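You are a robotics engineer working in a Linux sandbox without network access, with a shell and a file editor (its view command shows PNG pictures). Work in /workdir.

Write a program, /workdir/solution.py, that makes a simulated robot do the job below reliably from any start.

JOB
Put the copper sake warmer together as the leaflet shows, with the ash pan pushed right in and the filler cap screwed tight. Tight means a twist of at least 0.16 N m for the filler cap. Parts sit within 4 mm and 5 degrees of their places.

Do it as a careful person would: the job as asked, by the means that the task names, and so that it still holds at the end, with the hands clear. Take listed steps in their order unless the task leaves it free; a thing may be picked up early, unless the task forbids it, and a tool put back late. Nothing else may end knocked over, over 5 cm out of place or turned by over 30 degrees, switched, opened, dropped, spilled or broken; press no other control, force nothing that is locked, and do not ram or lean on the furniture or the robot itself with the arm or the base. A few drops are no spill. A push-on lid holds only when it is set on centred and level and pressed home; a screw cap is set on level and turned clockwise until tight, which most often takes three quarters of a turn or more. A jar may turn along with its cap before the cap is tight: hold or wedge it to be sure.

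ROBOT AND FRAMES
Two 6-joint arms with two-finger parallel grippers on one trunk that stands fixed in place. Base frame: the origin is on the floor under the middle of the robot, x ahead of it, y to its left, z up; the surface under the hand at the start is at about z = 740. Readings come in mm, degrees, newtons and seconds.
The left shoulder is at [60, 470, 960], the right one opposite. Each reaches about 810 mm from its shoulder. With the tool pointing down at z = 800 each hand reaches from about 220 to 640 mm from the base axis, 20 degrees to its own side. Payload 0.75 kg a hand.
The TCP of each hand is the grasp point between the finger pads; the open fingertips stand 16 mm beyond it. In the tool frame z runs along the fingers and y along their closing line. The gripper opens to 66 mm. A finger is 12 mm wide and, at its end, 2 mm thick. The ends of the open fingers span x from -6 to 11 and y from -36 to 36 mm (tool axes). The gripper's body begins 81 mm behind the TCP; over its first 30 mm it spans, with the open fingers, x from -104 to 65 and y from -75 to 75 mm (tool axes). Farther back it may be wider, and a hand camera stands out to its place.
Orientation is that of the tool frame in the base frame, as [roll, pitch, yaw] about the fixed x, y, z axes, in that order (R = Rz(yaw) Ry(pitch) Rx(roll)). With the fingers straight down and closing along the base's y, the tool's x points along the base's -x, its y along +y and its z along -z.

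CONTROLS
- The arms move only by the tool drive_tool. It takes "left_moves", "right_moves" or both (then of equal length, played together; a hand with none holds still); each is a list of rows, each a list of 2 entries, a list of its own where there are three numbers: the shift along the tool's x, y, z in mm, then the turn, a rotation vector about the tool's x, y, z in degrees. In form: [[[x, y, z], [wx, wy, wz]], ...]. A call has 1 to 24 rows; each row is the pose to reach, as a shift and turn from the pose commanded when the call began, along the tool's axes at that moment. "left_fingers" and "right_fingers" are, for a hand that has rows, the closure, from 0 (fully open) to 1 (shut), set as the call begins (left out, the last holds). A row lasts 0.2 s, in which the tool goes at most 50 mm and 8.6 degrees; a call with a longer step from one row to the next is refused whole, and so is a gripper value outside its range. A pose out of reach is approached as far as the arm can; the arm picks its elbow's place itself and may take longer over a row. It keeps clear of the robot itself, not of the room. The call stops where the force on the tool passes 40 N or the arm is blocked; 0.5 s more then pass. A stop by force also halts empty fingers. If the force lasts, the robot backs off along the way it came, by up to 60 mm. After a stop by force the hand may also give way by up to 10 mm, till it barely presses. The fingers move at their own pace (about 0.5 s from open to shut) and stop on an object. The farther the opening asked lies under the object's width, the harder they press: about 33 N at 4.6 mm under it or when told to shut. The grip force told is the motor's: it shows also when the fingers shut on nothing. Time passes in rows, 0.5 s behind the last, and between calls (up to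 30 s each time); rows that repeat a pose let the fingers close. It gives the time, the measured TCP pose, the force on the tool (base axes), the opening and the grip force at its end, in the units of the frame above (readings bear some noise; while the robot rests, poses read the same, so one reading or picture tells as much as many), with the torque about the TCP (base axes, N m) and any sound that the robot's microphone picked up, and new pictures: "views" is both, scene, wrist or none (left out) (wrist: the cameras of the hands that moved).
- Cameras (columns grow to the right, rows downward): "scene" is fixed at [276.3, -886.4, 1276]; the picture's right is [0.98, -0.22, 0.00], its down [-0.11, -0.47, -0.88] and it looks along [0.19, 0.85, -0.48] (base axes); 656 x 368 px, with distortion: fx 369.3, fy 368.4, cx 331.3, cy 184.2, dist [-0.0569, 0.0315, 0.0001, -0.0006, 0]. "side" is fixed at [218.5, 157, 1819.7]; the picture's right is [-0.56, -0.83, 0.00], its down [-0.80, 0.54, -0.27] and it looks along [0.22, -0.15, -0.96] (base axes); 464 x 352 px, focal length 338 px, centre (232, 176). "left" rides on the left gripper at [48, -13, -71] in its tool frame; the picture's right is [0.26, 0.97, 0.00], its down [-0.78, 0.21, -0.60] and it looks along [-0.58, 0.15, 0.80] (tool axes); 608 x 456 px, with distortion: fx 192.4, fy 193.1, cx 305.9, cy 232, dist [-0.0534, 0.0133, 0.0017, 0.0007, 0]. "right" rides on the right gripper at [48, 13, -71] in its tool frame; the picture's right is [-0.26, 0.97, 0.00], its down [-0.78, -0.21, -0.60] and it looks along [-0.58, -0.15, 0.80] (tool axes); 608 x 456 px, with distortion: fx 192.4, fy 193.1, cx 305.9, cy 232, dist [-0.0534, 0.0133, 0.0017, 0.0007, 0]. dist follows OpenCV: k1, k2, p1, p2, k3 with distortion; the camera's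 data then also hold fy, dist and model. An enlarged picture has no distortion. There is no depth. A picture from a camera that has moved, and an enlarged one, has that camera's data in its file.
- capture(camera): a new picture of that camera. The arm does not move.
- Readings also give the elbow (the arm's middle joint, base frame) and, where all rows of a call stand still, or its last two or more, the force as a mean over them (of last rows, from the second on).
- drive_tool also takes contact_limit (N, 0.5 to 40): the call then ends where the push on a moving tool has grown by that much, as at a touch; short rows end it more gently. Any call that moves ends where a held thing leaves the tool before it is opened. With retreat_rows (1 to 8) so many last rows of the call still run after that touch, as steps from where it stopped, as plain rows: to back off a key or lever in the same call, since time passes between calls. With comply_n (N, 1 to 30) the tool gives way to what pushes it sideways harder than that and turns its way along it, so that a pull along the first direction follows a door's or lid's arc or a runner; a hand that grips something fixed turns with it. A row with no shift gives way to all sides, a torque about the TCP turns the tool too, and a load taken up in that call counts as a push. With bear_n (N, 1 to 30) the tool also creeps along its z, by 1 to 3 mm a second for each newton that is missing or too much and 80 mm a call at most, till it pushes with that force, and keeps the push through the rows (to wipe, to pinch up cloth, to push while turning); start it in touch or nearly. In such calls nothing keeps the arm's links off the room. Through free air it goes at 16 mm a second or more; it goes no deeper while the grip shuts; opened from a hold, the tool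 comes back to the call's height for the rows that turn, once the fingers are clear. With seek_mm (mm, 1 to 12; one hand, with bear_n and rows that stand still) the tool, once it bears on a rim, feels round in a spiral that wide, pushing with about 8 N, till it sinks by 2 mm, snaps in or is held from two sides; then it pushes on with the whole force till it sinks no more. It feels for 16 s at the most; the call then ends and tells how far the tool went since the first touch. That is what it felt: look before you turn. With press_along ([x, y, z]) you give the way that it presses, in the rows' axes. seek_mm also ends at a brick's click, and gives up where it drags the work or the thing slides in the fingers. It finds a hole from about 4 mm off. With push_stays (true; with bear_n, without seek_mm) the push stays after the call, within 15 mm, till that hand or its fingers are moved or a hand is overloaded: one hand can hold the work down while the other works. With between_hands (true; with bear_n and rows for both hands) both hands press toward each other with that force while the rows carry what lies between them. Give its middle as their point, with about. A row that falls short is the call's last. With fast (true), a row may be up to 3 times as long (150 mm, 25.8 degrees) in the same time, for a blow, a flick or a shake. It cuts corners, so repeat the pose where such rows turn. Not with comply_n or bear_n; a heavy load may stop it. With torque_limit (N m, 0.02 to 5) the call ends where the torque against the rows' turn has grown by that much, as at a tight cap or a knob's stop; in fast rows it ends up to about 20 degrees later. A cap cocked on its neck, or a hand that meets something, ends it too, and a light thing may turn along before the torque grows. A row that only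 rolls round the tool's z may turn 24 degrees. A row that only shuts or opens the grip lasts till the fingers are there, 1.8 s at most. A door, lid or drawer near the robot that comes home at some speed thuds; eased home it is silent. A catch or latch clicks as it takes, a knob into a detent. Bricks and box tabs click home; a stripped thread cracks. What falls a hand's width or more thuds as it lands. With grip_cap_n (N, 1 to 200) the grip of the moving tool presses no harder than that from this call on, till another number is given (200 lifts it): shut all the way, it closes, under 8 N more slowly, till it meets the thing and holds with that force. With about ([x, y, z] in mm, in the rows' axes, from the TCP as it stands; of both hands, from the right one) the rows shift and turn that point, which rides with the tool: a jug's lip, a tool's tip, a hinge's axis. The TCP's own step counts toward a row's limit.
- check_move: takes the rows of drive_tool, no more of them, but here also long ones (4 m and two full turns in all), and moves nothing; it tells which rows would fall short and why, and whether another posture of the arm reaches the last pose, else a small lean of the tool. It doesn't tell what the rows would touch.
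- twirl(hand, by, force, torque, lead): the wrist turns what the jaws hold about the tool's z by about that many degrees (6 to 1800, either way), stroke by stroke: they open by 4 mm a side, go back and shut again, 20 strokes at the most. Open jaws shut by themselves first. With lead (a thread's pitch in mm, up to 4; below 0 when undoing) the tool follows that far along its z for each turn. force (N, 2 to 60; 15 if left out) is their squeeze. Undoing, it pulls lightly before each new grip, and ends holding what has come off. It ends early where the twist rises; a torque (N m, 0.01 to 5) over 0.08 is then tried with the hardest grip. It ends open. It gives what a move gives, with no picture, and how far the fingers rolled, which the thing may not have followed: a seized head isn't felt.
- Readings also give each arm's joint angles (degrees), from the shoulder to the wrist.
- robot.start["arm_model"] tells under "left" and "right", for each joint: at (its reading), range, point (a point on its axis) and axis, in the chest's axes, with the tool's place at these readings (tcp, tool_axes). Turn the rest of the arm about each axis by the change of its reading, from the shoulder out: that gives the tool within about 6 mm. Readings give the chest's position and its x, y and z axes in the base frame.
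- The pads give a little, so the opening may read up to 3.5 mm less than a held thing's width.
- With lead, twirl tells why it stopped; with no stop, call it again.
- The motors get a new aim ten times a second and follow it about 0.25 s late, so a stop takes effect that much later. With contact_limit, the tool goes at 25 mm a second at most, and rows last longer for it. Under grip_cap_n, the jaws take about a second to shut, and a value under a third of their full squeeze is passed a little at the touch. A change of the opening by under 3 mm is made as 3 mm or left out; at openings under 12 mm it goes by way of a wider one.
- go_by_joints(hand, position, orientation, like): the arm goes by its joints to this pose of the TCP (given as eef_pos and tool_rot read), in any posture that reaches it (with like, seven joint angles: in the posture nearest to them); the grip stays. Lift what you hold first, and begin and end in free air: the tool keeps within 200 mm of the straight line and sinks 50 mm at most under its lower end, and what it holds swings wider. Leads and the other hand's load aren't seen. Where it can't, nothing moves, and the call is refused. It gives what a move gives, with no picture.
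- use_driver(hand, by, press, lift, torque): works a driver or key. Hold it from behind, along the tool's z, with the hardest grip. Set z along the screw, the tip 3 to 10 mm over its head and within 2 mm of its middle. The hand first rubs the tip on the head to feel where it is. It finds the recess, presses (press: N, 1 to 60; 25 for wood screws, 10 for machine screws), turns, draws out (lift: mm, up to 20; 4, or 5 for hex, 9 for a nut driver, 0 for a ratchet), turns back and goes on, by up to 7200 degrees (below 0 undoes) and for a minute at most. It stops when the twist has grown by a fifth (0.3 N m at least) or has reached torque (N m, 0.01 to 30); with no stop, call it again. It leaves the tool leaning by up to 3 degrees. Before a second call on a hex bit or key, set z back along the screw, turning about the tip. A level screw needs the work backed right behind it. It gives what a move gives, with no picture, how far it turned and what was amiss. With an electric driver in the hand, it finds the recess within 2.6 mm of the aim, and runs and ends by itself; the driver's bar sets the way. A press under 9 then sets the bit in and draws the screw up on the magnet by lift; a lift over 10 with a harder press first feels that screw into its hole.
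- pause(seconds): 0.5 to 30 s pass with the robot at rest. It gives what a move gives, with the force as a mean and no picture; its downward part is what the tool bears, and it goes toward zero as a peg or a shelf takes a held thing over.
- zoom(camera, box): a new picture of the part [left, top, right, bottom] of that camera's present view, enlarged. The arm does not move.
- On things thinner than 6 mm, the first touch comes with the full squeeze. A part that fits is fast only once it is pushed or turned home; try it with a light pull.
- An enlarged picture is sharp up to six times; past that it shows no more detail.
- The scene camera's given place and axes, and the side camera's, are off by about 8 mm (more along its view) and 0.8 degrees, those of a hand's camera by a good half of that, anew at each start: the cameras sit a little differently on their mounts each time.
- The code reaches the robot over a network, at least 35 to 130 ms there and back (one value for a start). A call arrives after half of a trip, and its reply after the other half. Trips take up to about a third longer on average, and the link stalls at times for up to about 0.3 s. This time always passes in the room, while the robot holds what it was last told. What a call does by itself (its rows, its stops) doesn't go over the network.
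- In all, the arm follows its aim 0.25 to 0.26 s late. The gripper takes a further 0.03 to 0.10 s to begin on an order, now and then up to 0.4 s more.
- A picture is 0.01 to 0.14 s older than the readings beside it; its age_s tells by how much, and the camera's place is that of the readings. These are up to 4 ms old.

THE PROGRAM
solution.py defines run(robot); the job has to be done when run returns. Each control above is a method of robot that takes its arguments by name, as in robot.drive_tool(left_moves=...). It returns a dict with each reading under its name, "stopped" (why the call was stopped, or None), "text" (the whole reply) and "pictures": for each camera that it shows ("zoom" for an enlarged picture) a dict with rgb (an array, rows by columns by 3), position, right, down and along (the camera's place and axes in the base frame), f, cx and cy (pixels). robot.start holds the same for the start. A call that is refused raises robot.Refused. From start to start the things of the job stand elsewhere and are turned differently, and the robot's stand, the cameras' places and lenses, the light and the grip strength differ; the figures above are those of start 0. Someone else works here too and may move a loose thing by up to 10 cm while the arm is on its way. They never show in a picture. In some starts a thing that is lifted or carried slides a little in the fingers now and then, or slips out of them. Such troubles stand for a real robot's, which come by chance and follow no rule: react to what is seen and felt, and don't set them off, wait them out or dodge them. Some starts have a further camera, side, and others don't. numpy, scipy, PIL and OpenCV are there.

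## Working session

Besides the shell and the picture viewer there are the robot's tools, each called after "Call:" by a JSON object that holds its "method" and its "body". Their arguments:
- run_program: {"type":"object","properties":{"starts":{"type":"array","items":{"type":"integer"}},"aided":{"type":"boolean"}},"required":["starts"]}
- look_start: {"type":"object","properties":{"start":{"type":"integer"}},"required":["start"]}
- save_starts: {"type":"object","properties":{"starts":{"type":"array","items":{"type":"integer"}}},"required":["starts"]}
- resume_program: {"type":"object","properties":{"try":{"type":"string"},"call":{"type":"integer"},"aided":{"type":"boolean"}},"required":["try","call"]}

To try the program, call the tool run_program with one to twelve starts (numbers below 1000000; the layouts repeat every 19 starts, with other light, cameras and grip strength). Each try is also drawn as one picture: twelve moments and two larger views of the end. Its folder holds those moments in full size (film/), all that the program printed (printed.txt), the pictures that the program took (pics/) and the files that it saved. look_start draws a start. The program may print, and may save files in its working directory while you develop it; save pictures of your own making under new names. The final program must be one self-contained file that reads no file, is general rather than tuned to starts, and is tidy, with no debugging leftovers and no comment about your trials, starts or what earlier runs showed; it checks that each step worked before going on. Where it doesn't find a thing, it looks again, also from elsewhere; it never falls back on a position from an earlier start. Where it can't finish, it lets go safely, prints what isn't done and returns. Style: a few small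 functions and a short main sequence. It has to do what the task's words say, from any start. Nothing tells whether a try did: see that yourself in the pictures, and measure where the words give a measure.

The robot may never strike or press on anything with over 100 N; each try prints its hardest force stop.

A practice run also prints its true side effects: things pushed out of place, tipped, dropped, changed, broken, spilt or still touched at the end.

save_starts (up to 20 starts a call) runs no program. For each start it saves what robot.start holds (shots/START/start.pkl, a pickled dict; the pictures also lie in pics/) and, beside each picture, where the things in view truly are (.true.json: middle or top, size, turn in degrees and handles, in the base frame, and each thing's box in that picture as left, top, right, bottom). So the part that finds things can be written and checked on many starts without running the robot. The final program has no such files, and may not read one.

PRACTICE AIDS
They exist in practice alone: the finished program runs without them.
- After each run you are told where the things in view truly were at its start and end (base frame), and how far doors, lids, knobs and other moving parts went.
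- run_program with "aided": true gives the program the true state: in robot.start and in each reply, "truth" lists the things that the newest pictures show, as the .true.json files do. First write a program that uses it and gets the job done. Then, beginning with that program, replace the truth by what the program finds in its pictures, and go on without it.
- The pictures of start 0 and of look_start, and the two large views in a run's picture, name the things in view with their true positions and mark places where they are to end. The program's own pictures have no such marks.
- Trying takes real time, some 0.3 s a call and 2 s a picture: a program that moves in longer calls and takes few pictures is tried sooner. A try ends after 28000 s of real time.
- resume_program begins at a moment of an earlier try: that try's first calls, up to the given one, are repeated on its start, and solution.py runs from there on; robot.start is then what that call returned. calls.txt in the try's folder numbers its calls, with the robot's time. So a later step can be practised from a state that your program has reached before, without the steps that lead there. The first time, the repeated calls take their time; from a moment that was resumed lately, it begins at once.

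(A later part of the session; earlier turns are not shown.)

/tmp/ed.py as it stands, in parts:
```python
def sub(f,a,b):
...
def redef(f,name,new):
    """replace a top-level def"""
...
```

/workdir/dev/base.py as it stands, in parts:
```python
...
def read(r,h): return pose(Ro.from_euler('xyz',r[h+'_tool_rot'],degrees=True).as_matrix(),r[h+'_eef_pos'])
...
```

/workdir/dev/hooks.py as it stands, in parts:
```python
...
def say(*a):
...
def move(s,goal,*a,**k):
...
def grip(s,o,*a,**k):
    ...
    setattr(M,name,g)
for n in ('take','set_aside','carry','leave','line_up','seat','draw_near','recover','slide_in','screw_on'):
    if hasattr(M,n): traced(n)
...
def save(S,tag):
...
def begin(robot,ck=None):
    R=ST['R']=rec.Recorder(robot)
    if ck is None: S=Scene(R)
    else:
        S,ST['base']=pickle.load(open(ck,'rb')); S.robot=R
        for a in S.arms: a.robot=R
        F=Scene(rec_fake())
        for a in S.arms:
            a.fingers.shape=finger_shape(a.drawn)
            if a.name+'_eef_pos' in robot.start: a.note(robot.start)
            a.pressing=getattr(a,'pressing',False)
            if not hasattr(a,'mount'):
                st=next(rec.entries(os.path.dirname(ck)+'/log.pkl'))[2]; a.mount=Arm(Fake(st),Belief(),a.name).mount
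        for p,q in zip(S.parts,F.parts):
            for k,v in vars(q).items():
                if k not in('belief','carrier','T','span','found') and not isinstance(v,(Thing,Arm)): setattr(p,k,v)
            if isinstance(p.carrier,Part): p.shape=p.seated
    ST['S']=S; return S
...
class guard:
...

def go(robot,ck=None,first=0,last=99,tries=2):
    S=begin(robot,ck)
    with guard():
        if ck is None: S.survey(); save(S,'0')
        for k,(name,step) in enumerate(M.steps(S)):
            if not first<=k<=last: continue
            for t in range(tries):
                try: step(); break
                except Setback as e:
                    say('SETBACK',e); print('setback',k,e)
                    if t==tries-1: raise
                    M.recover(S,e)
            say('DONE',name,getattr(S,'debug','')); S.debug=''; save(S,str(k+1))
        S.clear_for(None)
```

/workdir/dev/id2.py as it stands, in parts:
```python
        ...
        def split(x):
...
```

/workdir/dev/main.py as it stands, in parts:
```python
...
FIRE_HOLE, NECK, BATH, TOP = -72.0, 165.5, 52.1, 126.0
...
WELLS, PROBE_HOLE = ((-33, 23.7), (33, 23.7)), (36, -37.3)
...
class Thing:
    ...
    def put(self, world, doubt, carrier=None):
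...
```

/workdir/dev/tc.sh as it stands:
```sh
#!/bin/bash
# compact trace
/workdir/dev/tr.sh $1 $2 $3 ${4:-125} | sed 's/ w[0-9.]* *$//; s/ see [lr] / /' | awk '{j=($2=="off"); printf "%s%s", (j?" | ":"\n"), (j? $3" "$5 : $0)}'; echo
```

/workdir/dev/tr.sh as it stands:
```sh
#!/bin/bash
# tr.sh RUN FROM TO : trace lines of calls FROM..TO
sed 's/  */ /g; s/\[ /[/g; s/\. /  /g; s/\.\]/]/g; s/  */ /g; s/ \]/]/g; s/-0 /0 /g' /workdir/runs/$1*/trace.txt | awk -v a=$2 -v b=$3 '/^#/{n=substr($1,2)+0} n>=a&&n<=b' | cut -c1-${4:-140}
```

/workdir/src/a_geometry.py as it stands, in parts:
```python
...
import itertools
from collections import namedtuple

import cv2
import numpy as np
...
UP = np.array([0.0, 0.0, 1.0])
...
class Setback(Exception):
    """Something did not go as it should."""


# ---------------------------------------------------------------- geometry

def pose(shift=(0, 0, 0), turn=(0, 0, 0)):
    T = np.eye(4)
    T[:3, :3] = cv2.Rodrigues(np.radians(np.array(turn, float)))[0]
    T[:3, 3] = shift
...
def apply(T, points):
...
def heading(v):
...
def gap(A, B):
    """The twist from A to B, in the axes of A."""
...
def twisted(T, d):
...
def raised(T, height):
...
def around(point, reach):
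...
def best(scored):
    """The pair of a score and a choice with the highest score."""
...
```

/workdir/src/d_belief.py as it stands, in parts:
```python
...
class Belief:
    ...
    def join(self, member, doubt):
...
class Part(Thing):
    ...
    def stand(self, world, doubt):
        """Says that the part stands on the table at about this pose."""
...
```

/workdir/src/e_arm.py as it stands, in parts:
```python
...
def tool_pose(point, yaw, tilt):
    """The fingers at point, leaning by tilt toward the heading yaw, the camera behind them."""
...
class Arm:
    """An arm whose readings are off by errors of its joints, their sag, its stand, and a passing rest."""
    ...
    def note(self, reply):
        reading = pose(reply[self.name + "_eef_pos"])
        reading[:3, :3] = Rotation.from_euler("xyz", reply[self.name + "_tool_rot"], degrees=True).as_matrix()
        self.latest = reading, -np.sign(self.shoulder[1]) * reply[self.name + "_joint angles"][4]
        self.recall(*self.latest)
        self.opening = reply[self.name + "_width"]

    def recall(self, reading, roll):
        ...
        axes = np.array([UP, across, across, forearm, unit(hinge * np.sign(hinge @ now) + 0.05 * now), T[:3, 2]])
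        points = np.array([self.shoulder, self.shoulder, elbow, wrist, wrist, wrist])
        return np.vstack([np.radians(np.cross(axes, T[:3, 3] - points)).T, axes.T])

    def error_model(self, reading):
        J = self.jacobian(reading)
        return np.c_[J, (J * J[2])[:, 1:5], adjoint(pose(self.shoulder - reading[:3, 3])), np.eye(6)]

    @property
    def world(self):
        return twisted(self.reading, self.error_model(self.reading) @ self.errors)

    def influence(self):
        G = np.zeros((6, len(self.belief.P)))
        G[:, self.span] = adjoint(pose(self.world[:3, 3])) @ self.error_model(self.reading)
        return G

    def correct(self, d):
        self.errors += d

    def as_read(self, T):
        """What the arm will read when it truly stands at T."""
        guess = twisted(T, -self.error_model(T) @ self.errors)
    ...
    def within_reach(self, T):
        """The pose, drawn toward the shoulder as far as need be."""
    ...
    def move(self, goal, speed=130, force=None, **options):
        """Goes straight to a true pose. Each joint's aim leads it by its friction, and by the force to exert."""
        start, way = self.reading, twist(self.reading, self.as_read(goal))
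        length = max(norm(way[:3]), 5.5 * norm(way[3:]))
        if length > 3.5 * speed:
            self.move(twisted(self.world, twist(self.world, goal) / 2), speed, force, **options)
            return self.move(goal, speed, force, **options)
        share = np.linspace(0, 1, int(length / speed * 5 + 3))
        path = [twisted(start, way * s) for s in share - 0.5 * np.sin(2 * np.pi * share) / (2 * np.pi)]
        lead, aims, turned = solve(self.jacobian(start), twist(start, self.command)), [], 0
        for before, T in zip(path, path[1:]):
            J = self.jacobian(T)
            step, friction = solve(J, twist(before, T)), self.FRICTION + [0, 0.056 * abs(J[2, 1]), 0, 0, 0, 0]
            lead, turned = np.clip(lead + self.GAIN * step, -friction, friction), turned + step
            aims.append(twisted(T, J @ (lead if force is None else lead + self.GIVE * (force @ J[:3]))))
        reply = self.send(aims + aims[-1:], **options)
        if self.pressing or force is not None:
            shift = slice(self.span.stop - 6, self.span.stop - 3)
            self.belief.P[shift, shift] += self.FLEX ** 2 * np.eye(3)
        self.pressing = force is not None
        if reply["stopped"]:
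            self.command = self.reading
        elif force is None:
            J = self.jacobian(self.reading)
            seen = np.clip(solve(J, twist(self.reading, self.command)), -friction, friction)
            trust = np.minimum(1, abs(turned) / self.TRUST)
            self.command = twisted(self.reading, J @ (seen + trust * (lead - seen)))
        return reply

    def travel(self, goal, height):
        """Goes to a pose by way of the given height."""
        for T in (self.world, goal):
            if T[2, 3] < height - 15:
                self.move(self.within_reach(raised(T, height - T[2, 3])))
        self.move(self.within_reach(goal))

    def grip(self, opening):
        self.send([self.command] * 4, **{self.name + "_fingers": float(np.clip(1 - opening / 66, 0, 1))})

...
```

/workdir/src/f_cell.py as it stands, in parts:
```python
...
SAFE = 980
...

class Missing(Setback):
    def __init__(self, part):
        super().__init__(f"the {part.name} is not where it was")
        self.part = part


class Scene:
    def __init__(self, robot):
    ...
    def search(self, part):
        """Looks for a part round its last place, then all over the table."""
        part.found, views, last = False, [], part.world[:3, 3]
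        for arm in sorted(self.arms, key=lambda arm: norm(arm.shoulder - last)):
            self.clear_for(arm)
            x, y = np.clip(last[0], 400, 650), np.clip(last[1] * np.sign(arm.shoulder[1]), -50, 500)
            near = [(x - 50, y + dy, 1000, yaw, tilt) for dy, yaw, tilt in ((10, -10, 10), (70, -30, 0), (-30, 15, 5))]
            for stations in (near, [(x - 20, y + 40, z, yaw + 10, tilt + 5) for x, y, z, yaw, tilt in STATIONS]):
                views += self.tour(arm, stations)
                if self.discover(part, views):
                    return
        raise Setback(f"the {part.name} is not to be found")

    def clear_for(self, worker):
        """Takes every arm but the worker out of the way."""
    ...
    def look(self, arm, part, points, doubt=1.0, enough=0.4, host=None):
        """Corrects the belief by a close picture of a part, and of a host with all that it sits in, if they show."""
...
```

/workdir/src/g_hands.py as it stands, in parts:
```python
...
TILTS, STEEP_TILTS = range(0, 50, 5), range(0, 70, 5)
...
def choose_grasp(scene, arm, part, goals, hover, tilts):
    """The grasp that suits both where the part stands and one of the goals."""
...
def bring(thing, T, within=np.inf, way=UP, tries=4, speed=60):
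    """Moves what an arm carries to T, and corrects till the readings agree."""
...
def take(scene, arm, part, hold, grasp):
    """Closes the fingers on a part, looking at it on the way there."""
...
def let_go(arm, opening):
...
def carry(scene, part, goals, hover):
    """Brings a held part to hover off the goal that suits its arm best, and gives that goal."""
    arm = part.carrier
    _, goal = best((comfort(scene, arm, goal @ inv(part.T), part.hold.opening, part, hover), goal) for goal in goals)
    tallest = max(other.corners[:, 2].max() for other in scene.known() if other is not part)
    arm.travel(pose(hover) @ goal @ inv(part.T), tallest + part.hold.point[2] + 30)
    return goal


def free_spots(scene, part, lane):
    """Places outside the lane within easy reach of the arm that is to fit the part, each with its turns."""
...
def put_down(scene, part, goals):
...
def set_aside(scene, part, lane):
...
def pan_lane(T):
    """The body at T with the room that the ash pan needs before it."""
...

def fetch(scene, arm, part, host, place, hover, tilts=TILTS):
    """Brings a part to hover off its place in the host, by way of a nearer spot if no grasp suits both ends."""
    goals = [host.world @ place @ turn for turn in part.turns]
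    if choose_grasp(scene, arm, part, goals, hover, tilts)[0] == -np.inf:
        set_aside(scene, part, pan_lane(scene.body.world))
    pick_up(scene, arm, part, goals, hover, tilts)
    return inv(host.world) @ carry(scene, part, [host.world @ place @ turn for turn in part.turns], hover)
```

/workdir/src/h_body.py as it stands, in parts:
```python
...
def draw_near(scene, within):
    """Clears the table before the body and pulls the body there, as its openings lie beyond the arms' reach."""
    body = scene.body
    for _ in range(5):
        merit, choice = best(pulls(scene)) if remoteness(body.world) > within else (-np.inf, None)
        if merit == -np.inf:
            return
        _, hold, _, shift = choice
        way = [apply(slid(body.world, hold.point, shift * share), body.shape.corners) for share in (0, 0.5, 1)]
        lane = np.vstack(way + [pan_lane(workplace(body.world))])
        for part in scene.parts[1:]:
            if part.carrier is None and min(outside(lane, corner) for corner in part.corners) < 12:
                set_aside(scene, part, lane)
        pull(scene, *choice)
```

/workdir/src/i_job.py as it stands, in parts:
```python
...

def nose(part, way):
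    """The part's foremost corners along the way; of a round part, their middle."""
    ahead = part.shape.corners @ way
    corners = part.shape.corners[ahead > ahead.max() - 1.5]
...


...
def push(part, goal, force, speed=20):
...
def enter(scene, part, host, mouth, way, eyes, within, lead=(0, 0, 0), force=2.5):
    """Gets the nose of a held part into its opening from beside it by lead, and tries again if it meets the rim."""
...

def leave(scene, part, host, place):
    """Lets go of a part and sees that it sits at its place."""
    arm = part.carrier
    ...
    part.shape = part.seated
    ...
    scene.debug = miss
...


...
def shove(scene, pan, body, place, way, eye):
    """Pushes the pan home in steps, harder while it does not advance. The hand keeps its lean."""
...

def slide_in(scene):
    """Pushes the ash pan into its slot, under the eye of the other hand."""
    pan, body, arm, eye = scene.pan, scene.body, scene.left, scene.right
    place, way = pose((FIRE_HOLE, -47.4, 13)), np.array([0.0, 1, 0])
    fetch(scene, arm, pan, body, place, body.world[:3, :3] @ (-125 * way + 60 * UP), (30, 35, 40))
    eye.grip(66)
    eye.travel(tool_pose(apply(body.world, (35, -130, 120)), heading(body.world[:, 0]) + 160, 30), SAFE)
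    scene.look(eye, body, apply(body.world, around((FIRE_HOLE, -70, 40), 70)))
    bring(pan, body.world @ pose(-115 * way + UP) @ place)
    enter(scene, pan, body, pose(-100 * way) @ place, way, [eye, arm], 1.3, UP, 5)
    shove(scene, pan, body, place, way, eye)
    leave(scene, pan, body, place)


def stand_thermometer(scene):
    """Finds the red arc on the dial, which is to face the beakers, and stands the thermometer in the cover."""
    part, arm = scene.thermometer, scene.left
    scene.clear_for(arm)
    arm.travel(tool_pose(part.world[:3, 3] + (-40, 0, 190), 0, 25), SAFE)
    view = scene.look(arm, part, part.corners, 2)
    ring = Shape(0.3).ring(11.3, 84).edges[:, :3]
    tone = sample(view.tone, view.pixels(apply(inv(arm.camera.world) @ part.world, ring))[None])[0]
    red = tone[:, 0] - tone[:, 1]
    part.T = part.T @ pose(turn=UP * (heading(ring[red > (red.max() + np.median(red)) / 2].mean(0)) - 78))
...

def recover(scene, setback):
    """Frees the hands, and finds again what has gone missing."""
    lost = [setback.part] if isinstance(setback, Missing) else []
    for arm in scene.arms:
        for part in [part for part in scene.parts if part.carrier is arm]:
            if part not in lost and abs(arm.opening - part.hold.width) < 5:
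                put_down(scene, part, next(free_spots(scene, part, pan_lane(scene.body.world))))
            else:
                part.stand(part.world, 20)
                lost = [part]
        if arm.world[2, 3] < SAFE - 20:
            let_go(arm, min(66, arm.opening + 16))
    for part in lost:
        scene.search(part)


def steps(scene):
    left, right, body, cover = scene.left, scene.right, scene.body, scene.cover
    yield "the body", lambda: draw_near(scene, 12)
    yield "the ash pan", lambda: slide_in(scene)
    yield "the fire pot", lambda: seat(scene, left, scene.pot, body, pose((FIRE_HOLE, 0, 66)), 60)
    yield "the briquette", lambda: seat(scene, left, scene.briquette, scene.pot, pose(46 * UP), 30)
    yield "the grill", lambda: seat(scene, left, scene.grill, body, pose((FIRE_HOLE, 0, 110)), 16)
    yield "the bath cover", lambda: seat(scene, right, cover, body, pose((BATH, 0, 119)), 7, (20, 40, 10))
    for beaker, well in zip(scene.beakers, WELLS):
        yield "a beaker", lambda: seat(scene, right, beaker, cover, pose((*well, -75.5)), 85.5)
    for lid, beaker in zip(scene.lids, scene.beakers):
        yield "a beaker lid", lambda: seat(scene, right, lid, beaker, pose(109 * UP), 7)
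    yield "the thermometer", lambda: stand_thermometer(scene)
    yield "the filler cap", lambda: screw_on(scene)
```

Call:
{"method": "resume_program", "body": {"try": "035_start9", "call": 738, "aided": true}}

```text
start 9: the program ran to its end; ended at 1050 s after 36 calls; force stops 0; side effects: kd cap is still touched; picture: runs/037_start9/film.png
truly, at the start (base frame, mm): copper warmer body middle [570.0, -40.0, 809.0], turned -89.0 degrees; ash pan middle [446.0, 184.0, 755.0], turned -87.0 degrees; iron fire pot middle [544.0, 289.0, 778.0], turned -88.0 degrees; charcoal briquette middle [418.0, 310.0, 763.0], turned -64.0 degrees; snack grill middle [643.0, 192.0, 772.0], turned -3.0 degrees; bath cover middle [504.0, -390.0, 757.0], turned -94.0 degrees; tin beaker middle [630.0, -258.0, 798.0], turned -92.0 degrees; beaker lid middle [368.0, -43.0, 754.0], turned -89.0 degrees; tin beaker middle [643.0, -327.0, 798.0], turned -97.0 degrees; beaker lid middle [453.0, -188.0, 754.0], turned -101.0 degrees; sake thermometer middle [629.0, 354.0, 786.0], turned -90.0 degrees; filler cap middle [421.0, 61.0, 749.0], turned -90.0 degrees
truly, at the end (base frame, mm): copper warmer body middle [471.0, -18.0, 809.0], turned -107.0 degrees; ash pan middle [457.0, 90.0, 768.0], turned -107.0 degrees; iron fire pot middle [500.0, 76.0, 844.0], turned -123.0 degrees; charcoal briquette middle [500.0, 75.0, 875.0], turned -82.0 degrees; snack grill middle [500.0, 78.0, 882.0], turned 73.0 degrees; bath cover middle [464.0, -42.0, 876.0], turned -108.0 degrees; tin beaker middle [496.0, -19.0, 842.0], turned -35.0 degrees; beaker lid middle [477.0, -82.0, 907.0], turned -106.0 degrees; tin beaker middle [477.0, -82.0, 842.0], turned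 -69.0 degrees; beaker lid middle [496.0, -19.0, 907.0], turned -118.0 degrees; sake thermometer middle [419.0, -66.0, 841.0], turned -112.0 degrees; filler cap middle [430.0, -150.0, 876.0], turned -141.0 degrees; sake warmer leaflet middle [839.0, 7.0, 873.0], turned -79.0 degrees
A z 888.9 j6 46.2 M -0.25 w 31.0 24.7 stopped in row 15 (right hand): the torque grew by the amoun [] {'name': 'filler cap', 'centre': [430.0, -150.0, 876.0], 'size': [32.0, 32.0, 19.0], 'yaw': -139.0, 'tilt': 0, 'foot_top_z': [866.0, 885.0]}
0 z 888.9 j6 48.1 M 0.22 w 31.0 23.7  [] -141.0
1 z 889.0 j6 52.8 M 0.28 w 31.0 24.8  [] -143.0
2 z 889.0 j6 57.6 M 0.33 w 31.4 25.3  [] -144.0
3 z 889.0 j6 63.1 M 0.25 w 31.4 25.1  [] -144.0
4 z 889.0 j6 68.1 M 0.19 w 31.4 24.8  [] -144.0
5 z 889.1 j6 73.8 M 0.16 w 31.0 24.6  [] -143.0
6 z 889.1 j6 78.3 M 0.22 w 31.0 24.5  [] -144.0
7 z 889.1 j6 82.8 M 0.24 w 31.0 24.2  [] -144.0
8 z 889.1 j6 87.4 M 0.39 w 31.0 24.9  [] -146.0
9 z 889.3 j6 93.0 M 0.25 w 31.4 24.9  [] -147.0
10 z 889.3 j6 99.0 M 0.13 w 30.7 23.0  [] -147.0
11 z 889.3 j6 103.8 M 0.13 w 30.1 22.1  [] -147.0
0 z 889.3 j6 100.7 M -0.01 w 29.8 21.0  [] -147.0
-1 z 889.3 j6 98.0 M -0.18 w 29.4 20.4  [] -147.0
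-2 z 889.2 j6 93.5 M -0.18 w 29.1 24.9  [] -147.0
-3 z 889.2 j6 91.0 M -0.31 w 28.8 24.2  [] -145.0
-4 z 889.2 j6 87.2 M -0.37 w 28.8 24.3  [] -141.0
```

```bash
cd /workdir/dev; cat > _e.py <<'EOF'
from ed import *
sub('src/a_geometry.py','''    """Something did not go as it should."""
''','''    """Something did not go as it should."""


class Missing(Setback):
    def __init__(self, part):
        super().__init__(f"the {part.name} is not where it was")
        self.part = part
''')
sub('src/f_cell.py','''class Missing(Setback):
    def __init__(self, part):
        super().__init__(f"the {part.name} is not where it was")
        self.part = part


''','')
sub('src/e_arm.py','''        self.opening = reply[self.name + "_width"]
''','''        self.opening, self.wrist = reply[self.name + "_width"], reply[self.name + "_joint angles"][6]
''')
sub('src/e_arm.py','''    def influence(self):
        G = np.zeros((6, len(self.belief.P)))
''','''    @property
    def load(self):
        return next((part for part in self.belief.members if isinstance(part, Part) and part.carrier is self), None)

    def influence(self):
        G = np.zeros((6, len(self.belief.P)))
''')
sub('src/e_arm.py','''            self.command = twisted(self.reading, J @ (seen + trust * (lead - seen)))
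        return reply
''','''            self.command = twisted(self.reading, J @ (seen + trust * (lead - seen)))
        if self.load and self.opening < self.load.hold.width - 4.5:
            raise Missing(self.load)
        return reply

    def spin(self, angle, step=12, **options):
        """Turns the last joint alone, clockwise as seen from behind the fingers."""
        turns = [*np.linspace(0, angle, int(abs(angle) / step) + 2)[1:].tolist(), float(angle)]
        reply = self.call("drive_tool", **{self.name + "_moves": [[[0, 0, 0], [0, 0, turn]] for turn in turns]}, **options)
        self.command = self.reading if reply["stopped"] else self.command @ pose(turn=UP * angle)
        return reply
''')
sub('src/f_cell.py','''        for arm in sorted(self.arms, key=lambda arm: norm(arm.shoulder - last)):
''','''        for arm in sorted((arm for arm in self.arms if not arm.load), key=lambda arm: norm(arm.shoulder - last)):
''')
redef('src/g_hands.py','pick_up','''
def seize(scene, arm, part, goals, hover, tilts):
    ease, (part.hold, grasp) = choose_grasp(scene, arm, part, goals, hover, tilts)
    if ease == -np.inf:
        raise Setback(f"the {part.name} is out of reach")
    take(scene, arm, part, part.hold, grasp)
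    part.put(part.world, (1.5, 1.5, 1.5, 2, 2, 0.01), arm)


def pick_up(scene, arm, part, goals, hover, tilts):
    seize(scene, arm, part, goals, hover, tilts)
    arm.move(arm.within_reach(raised(arm.world, 60)), 60)
    scene.look(arm, part, part.corners)
''')
sub('src/g_hands.py','''    arm = part.carrier
    _, goal = best(''','''    arm = part.carrier
    scene.clear_for(arm)
    _, goal = best(''')
redef('src/g_hands.py','fetch','''
def fetch(scene, arm, part, host, place, hover, tilts=TILTS):
    """Brings a part to hover off its place in the host, by way of a nearer spot if no grasp suits both ends."""
    goals = [host.world @ place @ turn for turn in part.turns]
    if part.carrier is not arm:
        if choose_grasp(scene, arm, part, goals, hover, tilts)[0] == -np.inf and not part.foot:
            set_aside(scene, part, pan_lane(scene.body.world))
        pick_up(scene, arm, part, goals, hover, tilts)
    return inv(host.world) @ carry(scene, part, [host.world @ place @ turn for turn in part.turns], hover)


def free_hands(scene):
    """Stands on the table whatever the hands hold."""
    for part in [arm.load for arm in scene.arms if arm.load]:
        put_down(scene, part, [goal for goals in free_spots(scene, part, pan_lane(scene.body.world)) for goal in goals])
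''')
sub('src/h_body.py','''        _, hold, _, shift = choice
''','''        free_hands(scene)
        _, hold, _, shift = choice
''')
redef('src/i_job.py','leave','''
def leave(scene, arm, part, host, place):
    """Lets go of a part and sees that it sits at its place."""
    part.put(host.world @ place, (1, 1, 4, 1, 1, 0.01), host)
    part.shape = part.seated
    let_go(arm, part.hold.opening)
    scene.look(arm, part, np.vstack([around(point, 25) for point in part.corners]), 0.3, host=host)
    miss = gap(place, part.T)
    if norm(miss[:3]) > 3.5 or norm(miss[3:]) > 4:
        raise Setback(f"the {part.name} does not sit in its place")
''')
sub('src/i_job.py',"    leave(scene, part, host, place)\n","    leave(scene, arm, part, host, place)\n")
redef('src/i_job.py','slide_in','''
def slide_in(scene):
    """Pushes the ash pan into its slot, under the eye of the other hand."""
    pan, body, arm, eye = scene.pan, scene.body, scene.left, scene.right
    place, way, tilts = pose((FIRE_HOLE, -47.4, 13)), np.array([0.0, 1, 0]), (30, 35, 40)
    begun = pan.carrier is body
    if begun:
        seize(scene, arm, pan, [body.world @ place], 0 * UP, tilts)
    else:
        fetch(scene, arm, pan, body, place, body.world[:3, :3] @ (-125 * way + 60 * UP), tilts)
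    eye.grip(66)
    eye.travel(tool_pose(apply(body.world, (35, -130, 120)), heading(body.world[:, 0]) + 160, 30), SAFE)
    scene.look(eye, body, apply(body.world, around((FIRE_HOLE, -70, 40), 70)))
    try:
        if not begun:
            bring(pan, body.world @ pose(-115 * way + UP) @ place)
            enter(scene, pan, body, pose(-100 * way) @ place, way, [eye, arm], 1.3, UP, 5)
        shove(scene, pan, body, place, way, eye)
    except Setback:
        bring(pan, body.world @ pose(-125 * way) @ place, speed=30)
        raise
    leave(scene, arm, pan, body, place)
''')
redef('src/i_job.py','screw_on','''
def tighten(arm):
    """Turns on in small steps, till the twist is well over what counts as tight or the fingers slip."""
    twists = [0]
    while max(twists) < 2 * TIGHT and len(twists) <= 12:
        twists.append(arm.spin(4)[arm.name + "_wrist_torque"][2])
    return max(twists) > 1.5 * TIGHT


def screw_on(scene):
    """Sets the cap on the neck and turns it stroke by stroke till it is tight."""
    cap, body, arm, place = scene.cap, scene.body, scene.right, pose((NECK, 0, 127.5))
    if cap.carrier is body:
        seize(scene, arm, cap, [cap.world], 0 * UP, [0])
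    else:
        place = fetch(scene, arm, cap, body, place, 36 * UP, [0])
        enter(scene, cap, body, raised(place, 10.7), -UP, [arm], 0.7)
        push(cap, body.world @ raised(place, 2), -2 * UP)
    cap.put(cap.world, (0.5, 0.5, 1, 0.5, 0.5, 0.01), body)
    for _ in range(9):
        tight = arm.spin(115 - arm.wrist, torque_limit=0.12)["stopped"] and tighten(arm)
        arm.grip(cap.hold.opening)
        if tight:
            arm.spin(-arm.wrist, 23)
            return leave(scene, arm, cap, body, place)
        arm.spin(-145 - arm.wrist, 23)
        scene.look(arm, cap, around(cap.world[:3, 3], 35), 0.5, host=body)
        bring(arm.fingers, tool_pose(apply(cap.world, 22 * UP), heading(arm.world[:, 1]) - 90, 0), 1.2, tries=3)
        arm.grip(0)
    raise Setback("the filler cap does not come tight")
''')
sub('src/i_job.py','''def nose(part, way):''','''TIGHT = 0.16


def nose(part, way):''')
redef('src/i_job.py','recover','''
def recover(scene, setback):
    """Draws back the empty hands, finds again what has gone missing, and keeps the body within reach."""
    if isinstance(setback, Missing):
        setback.part.stand(setback.part.world, 20)
        setback.part.found = False
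    for arm in scene.arms:
        if not arm.load and arm.world[2, 3] < SAFE - 20:
            let_go(arm, min(66, max(arm.opening + 16, 50)))
        if abs(arm.wrist) > 120:
            arm.spin(-arm.wrist, 23)
    for part in scene.parts:
        if not part.found:
            scene.search(part)
    if scene.cover.carrier is not scene.body:
        draw_near(scene, 45)
''')
s=open('/workdir/src/i_job.py').read()
s=s[:s.index('def steps(scene):')]+'''def steps(scene):
    left, right, body, cover = scene.left, scene.right, scene.body, scene.cover
    yield "finding the parts", partial(scene.survey)
    yield "the body", partial(draw_near, scene, 12)
    yield "the ash pan", partial(slide_in, scene)
    yield "the fire pot", partial(seat, scene, left, scene.pot, body, pose((FIRE_HOLE, 0, 66)), 60)
    yield "the briquette", partial(seat, scene, left, scene.briquette, scene.pot, pose(46 * UP), 30)
    yield "the grill", partial(seat, scene, left, scene.grill, body, pose((FIRE_HOLE, 0, 110)), 16)
    yield "the bath cover", partial(seat, scene, right, cover, body, pose((BATH, 0, 119)), 7, (20, 40, 10))
    for beaker, well in zip(scene.beakers, WELLS):
        yield "a beaker", partial(seat, scene, right, beaker, cover, pose((*well, -75.5)), 85.5)
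    for lid, beaker in zip(scene.lids, scene.beakers):
        yield "a beaker lid", partial(seat, scene, right, lid, beaker, pose(109 * UP), 7)
    yield "the thermometer", partial(stand_thermometer, scene)
    yield "the filler cap", partial(screw_on, scene)


def persist(scene, step, tries=5):
    """Tries a step till it has worked. Gives the last setback if it never does."""
    setback = None
    for _ in range(tries):
        try:
            if setback:
                recover(scene, setback)
            step()
            return None
        except (Setback, scene.robot.Refused) as trouble:
            setback = trouble
    return setback


def withdraw(scene):
    free_hands(scene)
    scene.clear_for(None)


def run(robot):
    scene = Scene(robot)
    job = list(steps(scene))
    for done, (_, step) in enumerate(job):
        setback = persist(scene, step)
        if setback:
            print(f"Stopped, as {setback}. Not done:", ", ".join(name for name, _ in job[done:]))
            break
    persist(scene, partial(withdraw, scene), 2)
'''
open('/workdir/src/i_job.py','w').write(s.replace("partial(scene.survey)","scene.survey"))
sub('src/a_geometry.py',"from collections import namedtuple\n","from collections import namedtuple\nfrom functools import partial\n")
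sub('src/i_job.py','''    part, arm = scene.thermometer, scene.left
    scene.clear_for(arm)
    arm.travel(tool_pose(part.world[:3, 3] + (-40, 0, 190), 0, 25), SAFE)
''','''    part, arm = scene.thermometer, scene.left
    if not arm.load:
        scene.clear_for(arm)
        arm.travel(tool_pose(part.world[:3, 3] + (-40, 0, 190), 0, 25), SAFE)
''')
s=open('/workdir/dev/hooks.py').read()
s=s[:s.index('def go(robot')]+'''_leave=M.leave
def leave(S,arm,part,host,place):
    try: _leave(S,arm,part,host,place)
    finally: say('LEFT',part.name,gap(place,part.T).round(1))
M.leave=leave
_spin=Arm.spin
def spin(s,a,*r,**k):
    x=_spin(s,a,*r,**k); say('  spin %.0f j6 %.1f M %.2f z %.1f w%.1f'%(a,s.wrist,x[s.name+'_wrist_torque'][2],s.reading[2,3],s.opening),(x['stopped'] or '')[:50]); return x
Arm.spin=spin
_call=Arm.call
def call(s,*a,**k):
    r=_call(s,*a,**k)
    for l in r['text'].split('\\n'):
        if 'sound' in l or 'heard' in l: say('SOUND',l)
    return r
Arm.call=call
_recover=M.recover
def recover(S,e):
    say('SETBACK',e); print('#%d'%(ST['R'].n+ST['base']),e); _recover(S,e)
M.recover=recover
def go(robot,ck=None,first=0,last=99,tries=2):
    """ck_k is saved before step k; step 0 is the survey"""
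    S=begin(robot,ck)
    with guard():
        for k,(name,step) in enumerate(M.steps(S)):
            if not first<=k<=last: continue
            e=M.persist(S,step,tries)
            if e: say('GAVE UP',name,e); print('GAVE UP',name,'#%d'%(ST['R'].n+ST['base']),e); break
            say('DONE',name); save(S,str(k+1))
        M.persist(S,partial(M.withdraw,S),2)
'''
s=s.replace("            a.pressing=getattr(a,'pressing',False)\n","")
open('/workdir/dev/hooks.py','w').write(s)
EOF
python _e.py; python -c "
import build; M=build.load()"; cd ..; cat > solution.py <<'EOF'
import sys; sys.path.insert(0,'/workdir/dev')
from hooks import *
def run(robot): go(robot,'/workdir/runs/032_start9/ck_10.pkl',11,12,2)
EOF
sed -i "s/            a.fingers.shape=finger_shape(a.drawn)/            a.fingers.shape=finger_shape(a.drawn); a.pressing=getattr(a,'pressing',False); a.wrist=getattr(a,'wrist',0)/" dev/hooks.py
```

```text
(no output)
```

Call:
{"method": "resume_program", "body": {"try": "032_start9", "call": 507}}

```text
start 9: the program ran to its end; ended at 860 s after 102 calls; force stops 0; side effects: none; picture: runs/038_start9/film.png
truly, at the start (base frame, mm): copper warmer body middle [570.0, -40.0, 809.0], turned -89.0 degrees; ash pan middle [446.0, 184.0, 755.0], turned -87.0 degrees; iron fire pot middle [544.0, 289.0, 778.0], turned -88.0 degrees; charcoal briquette middle [418.0, 310.0, 763.0], turned -64.0 degrees; snack grill middle [643.0, 192.0, 772.0], turned -3.0 degrees; bath cover middle [504.0, -390.0, 757.0], turned -94.0 degrees; tin beaker middle [630.0, -258.0, 798.0], turned -92.0 degrees; beaker lid middle [368.0, -43.0, 754.0], turned -89.0 degrees; tin beaker middle [643.0, -327.0, 798.0], turned -97.0 degrees; beaker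 lid middle [453.0, -188.0, 754.0], turned -101.0 degrees; sake thermometer middle [629.0, 354.0, 786.0], turned -90.0 degrees; filler cap middle [421.0, 61.0, 749.0], turned -90.0 degrees
truly, at the end (base frame, mm): copper warmer body middle [470.0, -19.0, 809.0], turned -108.0 degrees; ash pan middle [457.0, 90.0, 768.0], turned -108.0 degrees; iron fire pot middle [500.0, 75.0, 844.0], turned -124.0 degrees; charcoal briquette middle [500.0, 74.0, 875.0], turned -82.0 degrees; snack grill middle [499.0, 77.0, 882.0], turned 72.0 degrees; bath cover middle [463.0, -42.0, 876.0], turned -108.0 degrees; tin beaker middle [495.0, -19.0, 842.0], turned -35.0 degrees; beaker lid middle [475.0, -82.0, 907.0], turned -107.0 degrees; tin beaker middle [475.0, -82.0, 842.0], turned -70.0 degrees; beaker lid middle [494.0, -19.0, 907.0], turned -119.0 degrees; sake thermometer middle [417.0, -66.0, 841.0], turned -111.0 degrees; filler cap middle [428.0, -150.0, 876.0], turned -145.0 degrees
```

```bash
cd /workdir; dev/tc.sh 038 526 640 | cut -c1-130 | sed -n '1,95p'
```

```text
#526 mv l [-102 -209 3] miss [-1.5 -1 -1 0.3 -0.3 -0.2] F [-9 16 -6]
#526 mv l [-209 -421 1] miss [-1.5 -1 -1 0.3 -0.3 -0.2] F [-9 16 -6]
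#527 mv l [2 1 -46] miss [0.9 1.4 -9.9 1 0.3 -0] F [4 -8 2]
#528 body 0.76 n62 [0 0.3 0.3 0 0 0.1]
#528 thermometer 0.76 n191 [-0.1 0.5 0 0.3 0.1 -0]
#528 bath cover 0.66 n131 [-1.5 -0.1 -0.4 -0.4 0.2 -0.1]
#528 line_up thermometer bath cover
#529 body 0.80 n41 [0.1 0 0.2 0 0 0.1]
#529 thermometer 0.87 n136 [0 -0.3 0 -0.2 0 -0]
#529 bath cover 0.75 n97 [-0.1 -0.2 0.2 -0.2 0 -0] | 1.8 14.8
#530 mv l [0 -1 -9] miss [1.1 0.1 1.8 0.2 0.3 0.2] F [-1 1 3]
#531 body 0.79 n41 [0.3 -0.1 0.1 0 0 0]
#531 thermometer 0.86 n162 [0 0 -0.1 -0.1 0 0]
#531 bath cover 0.75 n97 [-0.1 -0.3 0.1 -0.2 0 -0] | 1.4 7.7
#532 mv l [-2 0 -5] miss [1.2 1.1 -3.2 0.3 0.1 0.1] F [10 -18 -0]
#533 body 0.81 n41 [0.1 0.1 0.1 0 0 0]
#533 thermometer 0.83 n183 [0 0 0 0.1 0 -0]
#533 bath cover 0.73 n71 [-0.2 -0.2 0.2 -0.1 0 -0] | 2.0 -0.5
#534 mv l [-2 -1 3] miss [-0.6 1.2 -1.3 0 0.1 0.1] F [7 -12 -4]
#535 body 0.78 n41 [0.1 0 0 0 0 0]
#535 thermometer 0.82 n191 [0 0.1 0 0.1 0 -0]
#535 bath cover 0.73 n70 [-0.1 -0.2 0 -0.1 0 -0] | 1.0 1.3
#536 mv l [0 -1 -5] miss [-2 1.9 -6.7 0.6 0.6 0.3] F [1 -2 5]
#537 body 0.83 n41 [0.7 0.5 -0.2 0 0 0]
#537 thermometer 0.83 n167 [0.6 0.7 0.2 0.8 -0.5 -0]
#537 bath cover 0.76 n57 [0.3 -0.4 0.3 0 0 0.1] | 3.4 -10.3
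#538 mv l [1 -4 -62] miss [-0.2 0.5 2.5 0.1 0 0] F [-2 4 9]
#538 leave left thermometer bath cover
#539 mv l [0 0 0] miss [-0.1 0.1 0 0.1 -0.1 -0] F [-4 5 4]
#540 grip 50 -> 50.6
#541 mv l [-15 12 39] miss [-0.1 0.8 0.6 -0.1 0.1 0.1] F [8 -14 -2]
#542 body 0.90 n120 [0.3 0.3 0.4 0.1 0 -0.1]
#542 bath cover 0.70 n77 [0.3 -0.6 1.4 -0.1 0.1 0]
#542 thermometer 0.74 n117 [-0.9 1.2 -0.2 0.1 -0.1 0]
#542 LEFT thermometer [-0.7 1 -0.1 0.1 -0.1 0]
#542 DONE the thermometer
#542 CHECKPOINT 12
#542 screw_on
#542 take right filler cap tilt0 hd-255
#543 mv l [0 0 53] miss [-1.6 -0.3 1.9 -0.2 -0.1 0.4] F [2 -3 -6]
#544 mv l [-48 261 34] miss [-1.4 -0.2 2.1 -0.4 0.1 -0.6] F [5 -5 -1]
#545 mv l [-47 261 32] miss [1.7 -2.4 -0.8 -1.3 -0.2 0.2] F [-6 0 -5]
#545 mv l [-96 522 68] miss [1.7 -2.4 -0.8 -1.3 -0.2 0.2] F [-6 0 -5]
#546 grip 50 -> 50.6
#547 mv r [13 156 -35] miss [2.3 -0.4 -1.7 -0.7 0.2 -0.2] F [-6 -4 -4]
#548 mv r [11 157 -33] miss [1.3 -0.4 -0.6 -0.7 -0.1 0] F [-6 -10 -2]
#548 mv r [26 312 -69] miss [1.3 -0.4 -0.6 -0.7 -0.1 0] F [-6 -10 -2]
#549 mv r [-1 0 -158] miss [0 0.1 0.3 0 -0.2 0] F [2 2 3]
#550 filler cap 0.76 n132 [0 -0.2 0.4 0 0 0]
#551 mv r [1 2 -41] miss [0.9 1.5 0.1 0.3 0 0] F [-6 -7 4]
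#552 filler cap 0.79 n132 [0.3 -0.2 0.2 0 0 0]
#553 mv r [0 -1 -20] miss [1 0.5 0.3 0.3 -0.1 -0.1] F [0 0 4]
#554 grip 0 -> 30.7
#555 mv r [0 0 60] miss [-0.3 0.1 -0.2 -0.2 0.1 0.2] F [0 1 -8]
#556 filler cap 0.91 n107 [1.4 0.8 -0.2 0.1 0.1 -0]
#556 carry filler cap
#557 mv r [0 0 141] miss [-0.9 0.1 0.8 0 -0.2 -0] F [1 0 -6]
#558 mv r [108 9 -1] miss [-0.1 -0.9 -2.2 -0.2 0.4 0] F [-11 -10 -4]
#559 mv r [0 1 -35] miss [0.4 0.5 -0.6 0.1 0 -0.2] F [1 1 4]
#559 line_up filler cap body
#560 body 0.89 n25 [-0.7 -0.3 0.1 0 0 -0]
#560 filler cap 0.88 n70 [0 0 0 0 0.1 0] | 0.4 25.2
#561 mv r [0 0 -15] miss [-0.5 1.3 0.1 0 -0.1 0] F [2 2 4]
#562 body 0.92 n14 [0 -0.1 0 0 0 -0]
#562 filler cap 0.87 n96 [0 0 0.1 0 0 0] | 1.3 10.4
#563 mv r [0 -1 -6] miss [-0.5 0.6 -0.4 0 -0.1 0.1] F [2 2 4]
#564 body 0.85 n14 [0 0.4 0 0 0 -0.1]
#564 filler cap 0.87 n107 [0 0 0 0 0 0] | 1.0 3.9
#565 mv r [1 -1 -1] miss [0 0 -0.5 -0.2 0.2 0.1] F [-8 -8 -2]
#566 body 0.91 n17 [0.1 0.2 -0.1 0 0 -0.1]
#566 filler cap 0.88 n107 [0 0 0 0 0 0] | 0.4 2.5
#567 mv r [0 0 -7] miss [-0.5 -0.1 -2.8 -0.2 0.1 0.2] F [7 5 7]
#568 body 0.96 n16 [0.2 0.1 0 0 0 -0]
#568 filler cap 0.87 n107 [-0.1 0 0 0.2 0.3 0] | 0.6 -6.7
#569 mv r [1 0 -2] miss [-0.5 0.2 1.8 0 0 0.2] F [6 5 11]
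#570 spin 119 j6 114.7 M 0.10 z 891.9
#571 grip 50 -> 49.6
#572 spin -260 j6 -144.6 M -0.02 z 886.8
#573 body 0.88 n16 [0.8 0.5 -0.2 0 0 0]
#573 filler cap 0.86 n132 [0.6 0.8 -0.7 0 -0.2 0]
#574 mv r [0 2 5] miss [0.3 -0.6 0.8 -0.1 0 0] F [13 11 -2]
#575 grip 0 -> 31.4
#576 spin 259 j6 114.8 M 0.04 z 892.5
#577 grip 50 -> 50.2
#578 spin -260 j6 -144.5 M -0.07 z 893.3
#579 body 0.81 n16 [1.4 1.1 -0.3 0 0.1 -0.3]
#579 filler cap 0.86 n132 [-1.5 0 -0.4 0.2 -0.3 -0.1]
#580 mv r [-1 2 -3] miss [-0.3 0.1 -0.3 -0.3 0.1 0.1] F [-1 -2 4]
#581 grip 0 -> 31.0
#582 spin 260 j6 114.7 M 0.03 z 889.3
#583 grip 50 -> 49.9
#584 spin -260 j6 -144.3 M -0.04 z 888.2
#585 body 0.89 n15 [0.9 0.5 -0.2 0 0 -0.1]
#585 filler cap 0.86 n133 [-0.5 0.1 -1.1 0.1 0 -0]
```

```bash
cd /workdir; df -h . | tail -1; du -sh runs; cat > dev/sol.sh <<'EOF'
#!/bin/bash
# sol.sh CKRUN FIRST LAST TRIES  |  sol.sh - LAST TRIES     (ck_k is saved before step k; 0 survey 1 body 2 pan 3 pot 4 briq 5 grill 6 cover 7,8 beakers 9,10 lids 11 therm 12 cap)
if [ "$1" = "-" ]; then C="go(robot,last=$2,tries=$3)"; else D=$(ls -d /workdir/runs/$1*|head -1); C="go(robot,'$D/ck_$2.pkl',$2,$3,$4)"; grep -h "CHECKPOINT $2\$" $D/trace.txt; fi
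printf "import sys; sys.path.insert(0,'/workdir/dev')\nfrom hooks import *\ndef run(robot): $C\n" > /workdir/solution.py
EOF
dev/sol.sh - 99 4
```

```text
/dev/vda        252G  3.9G   78G   5% /
1.9G	runs
```

Call:
{"method": "run_program", "body": {"starts": [10,11,12]}}

```text
start 10: the program ran to its end; ended at 450 s after 275 calls; force stops 0; side effects: none; picture: runs/039_start10/film.png
truly, at the start (base frame, mm): copper warmer body middle [629.0, 64.0, 809.0], turned -77.0 degrees; ash pan middle [405.0, 217.0, 755.0], turned -55.0 degrees; iron fire pot middle [557.0, 391.0, 778.0], turned -78.0 degrees; charcoal briquette middle [378.0, 388.0, 763.0], turned -108.0 degrees; snack grill middle [638.0, 354.0, 772.0], turned 3.0 degrees; bath cover middle [417.0, -273.0, 757.0], turned -62.0 degrees; tin beaker middle [684.0, -155.0, 798.0], turned -124.0 degrees; beaker lid middle [347.0, 82.0, 754.0], turned -78.0 degrees; tin beaker middle [560.0, -307.0, 798.0], turned -102.0 degrees; beaker lid middle [462.0, -102.0, 754.0], turned -59.0 degrees; sake thermometer middle [629.0, 454.0, 786.0], turned -90.0 degrees; filler cap middle [483.0, 21.0, 749.0], turned -91.0 degrees
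truly, at the end (base frame, mm): copper warmer body middle [502.0, -8.0, 809.0], turned -108.0 degrees; ash pan middle [405.0, 127.0, 768.0], turned -106.0 degrees; iron fire pot middle [557.0, 391.0, 778.0], turned -78.0 degrees; charcoal briquette middle [378.0, 388.0, 763.0], turned -108.0 degrees; snack grill middle [638.0, 354.0, 772.0], turned 3.0 degrees; bath cover middle [417.0, -273.0, 757.0], turned -62.0 degrees; tin beaker middle [684.0, -155.0, 798.0], turned -124.0 degrees; beaker lid middle [288.0, -80.0, 754.0], turned -93.0 degrees; tin beaker middle [560.0, -307.0, 798.0], turned -102.0 degrees; beaker lid middle [347.0, -157.0, 754.0], turned -59.0 degrees; sake thermometer middle [629.0, 454.0, 786.0], turned -90.0 degrees; filler cap middle [288.0, -196.0, 749.0], turned -46.0 degrees
#225 the ash pan is not where it was
#245 the ash pan is not where it was
#259 the ash pan is not where it was
GAVE UP the ash pan #273 the ash pan is not where it was

start 11: the program ran to its end; ended at 521 s after 338 calls; force stops 0; side effects: none; picture: runs/039_start11/film.png
truly, at the start (base frame, mm): copper warmer body middle [604.0, -87.0, 809.0], turned -88.0 degrees; ash pan middle [407.0, 101.0, 755.0], turned -57.0 degrees; iron fire pot middle [557.0, 296.0, 778.0], turned -68.0 degrees; charcoal briquette middle [540.0, 177.0, 763.0], turned -58.0 degrees; snack grill middle [706.0, 211.0, 772.0], turned -25.0 degrees; bath cover middle [426.0, -351.0, 757.0], turned -87.0 degrees; tin beaker middle [658.0, -325.0, 798.0], turned -107.0 degrees; beaker lid middle [388.0, -132.0, 754.0], turned -101.0 degrees; tin beaker middle [623.0, -432.0, 798.0], turned -54.0 degrees; beaker lid middle [475.0, -140.0, 754.0], turned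 -66.0 degrees; sake thermometer middle [629.0, 354.0, 786.0], turned -90.0 degrees; filler cap middle [404.0, -35.0, 749.0], turned -118.0 degrees
truly, at the end (base frame, mm): copper warmer body middle [474.0, -4.0, 809.0], turned -103.0 degrees; ash pan middle [330.0, 130.0, 755.0], turned -102.0 degrees; iron fire pot middle [557.0, 296.0, 778.0], turned -68.0 degrees; charcoal briquette middle [498.0, 221.0, 763.0], turned -27.0 degrees; snack grill middle [706.0, 211.0, 772.0], turned -25.0 degrees; bath cover middle [426.0, -351.0, 757.0], turned -87.0 degrees; tin beaker middle [658.0, -325.0, 798.0], turned -107.0 degrees; beaker lid middle [298.0, -135.0, 754.0], turned -85.0 degrees; tin beaker middle [623.0, -432.0, 798.0], turned -54.0 degrees; beaker lid middle [359.0, -217.0, 754.0], turned -51.0 degrees; sake thermometer middle [629.0, 354.0, 786.0], turned -90.0 degrees; filler cap middle [539.0, -276.0, 749.0], turned -164.0 degrees
#270 the ash pan is not where it was
#300 the fingers missed the ash pan
#318 the fingers missed the ash pan
GAVE UP the ash pan #336 the fingers missed the ash pan

start 12: the program ran to its end; ended at 463 s after 309 calls; force stops 0; side effects: none; picture: runs/039_start12/film.png
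truly, at the start (base frame, mm): copper warmer body middle [572.0, -37.0, 809.0], turned -85.0 degrees; ash pan middle [476.0, 184.0, 755.0], turned -97.0 degrees; iron fire pot middle [515.0, 319.0, 778.0], turned -81.0 degrees; charcoal briquette middle [347.0, 243.0, 763.0], turned -99.0 degrees; snack grill middle [729.0, 125.0, 772.0], turned 2.0 degrees; bath cover middle [449.0, -355.0, 757.0], turned -94.0 degrees; tin beaker middle [646.0, -295.0, 798.0], turned -91.0 degrees; beaker lid middle [412.0, -146.0, 754.0], turned -85.0 degrees; tin beaker middle [627.0, -449.0, 798.0], turned -109.0 degrees; beaker lid middle [373.0, -225.0, 754.0], turned -97.0 degrees; sake thermometer middle [629.0, 354.0, 786.0], turned -90.0 degrees; filler cap middle [394.0, -65.0, 749.0], turned -84.0 degrees
truly, at the end (base frame, mm): copper warmer body middle [486.0, -29.0, 809.0], turned -113.0 degrees; ash pan middle [409.0, 108.0, 770.0], turned -110.0 degrees; iron fire pot middle [515.0, 319.0, 778.0], turned -81.0 degrees; charcoal briquette middle [347.0, 243.0, 763.0], turned -99.0 degrees; snack grill middle [729.0, 125.0, 772.0], turned 2.0 degrees; bath cover middle [449.0, -355.0, 757.0], turned -94.0 degrees; tin beaker middle [646.0, -295.0, 798.0], turned -91.0 degrees; beaker lid middle [311.0, -160.0, 754.0], turned -80.0 degrees; tin beaker middle [627.0, -449.0, 798.0], turned -109.0 degrees; beaker lid middle [373.0, -225.0, 754.0], turned -97.0 degrees; sake thermometer middle [629.0, 354.0, 786.0], turned -90.0 degrees; filler cap middle [273.0, -81.0, 749.0], turned -69.0 degrees
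#54 the beaker lid is not where it was
#259 the ash pan is not where it was
#279 the ash pan is not where it was
#293 the ash pan is not where it was
GAVE UP the ash pan #307 the ash pan is not where it was
```

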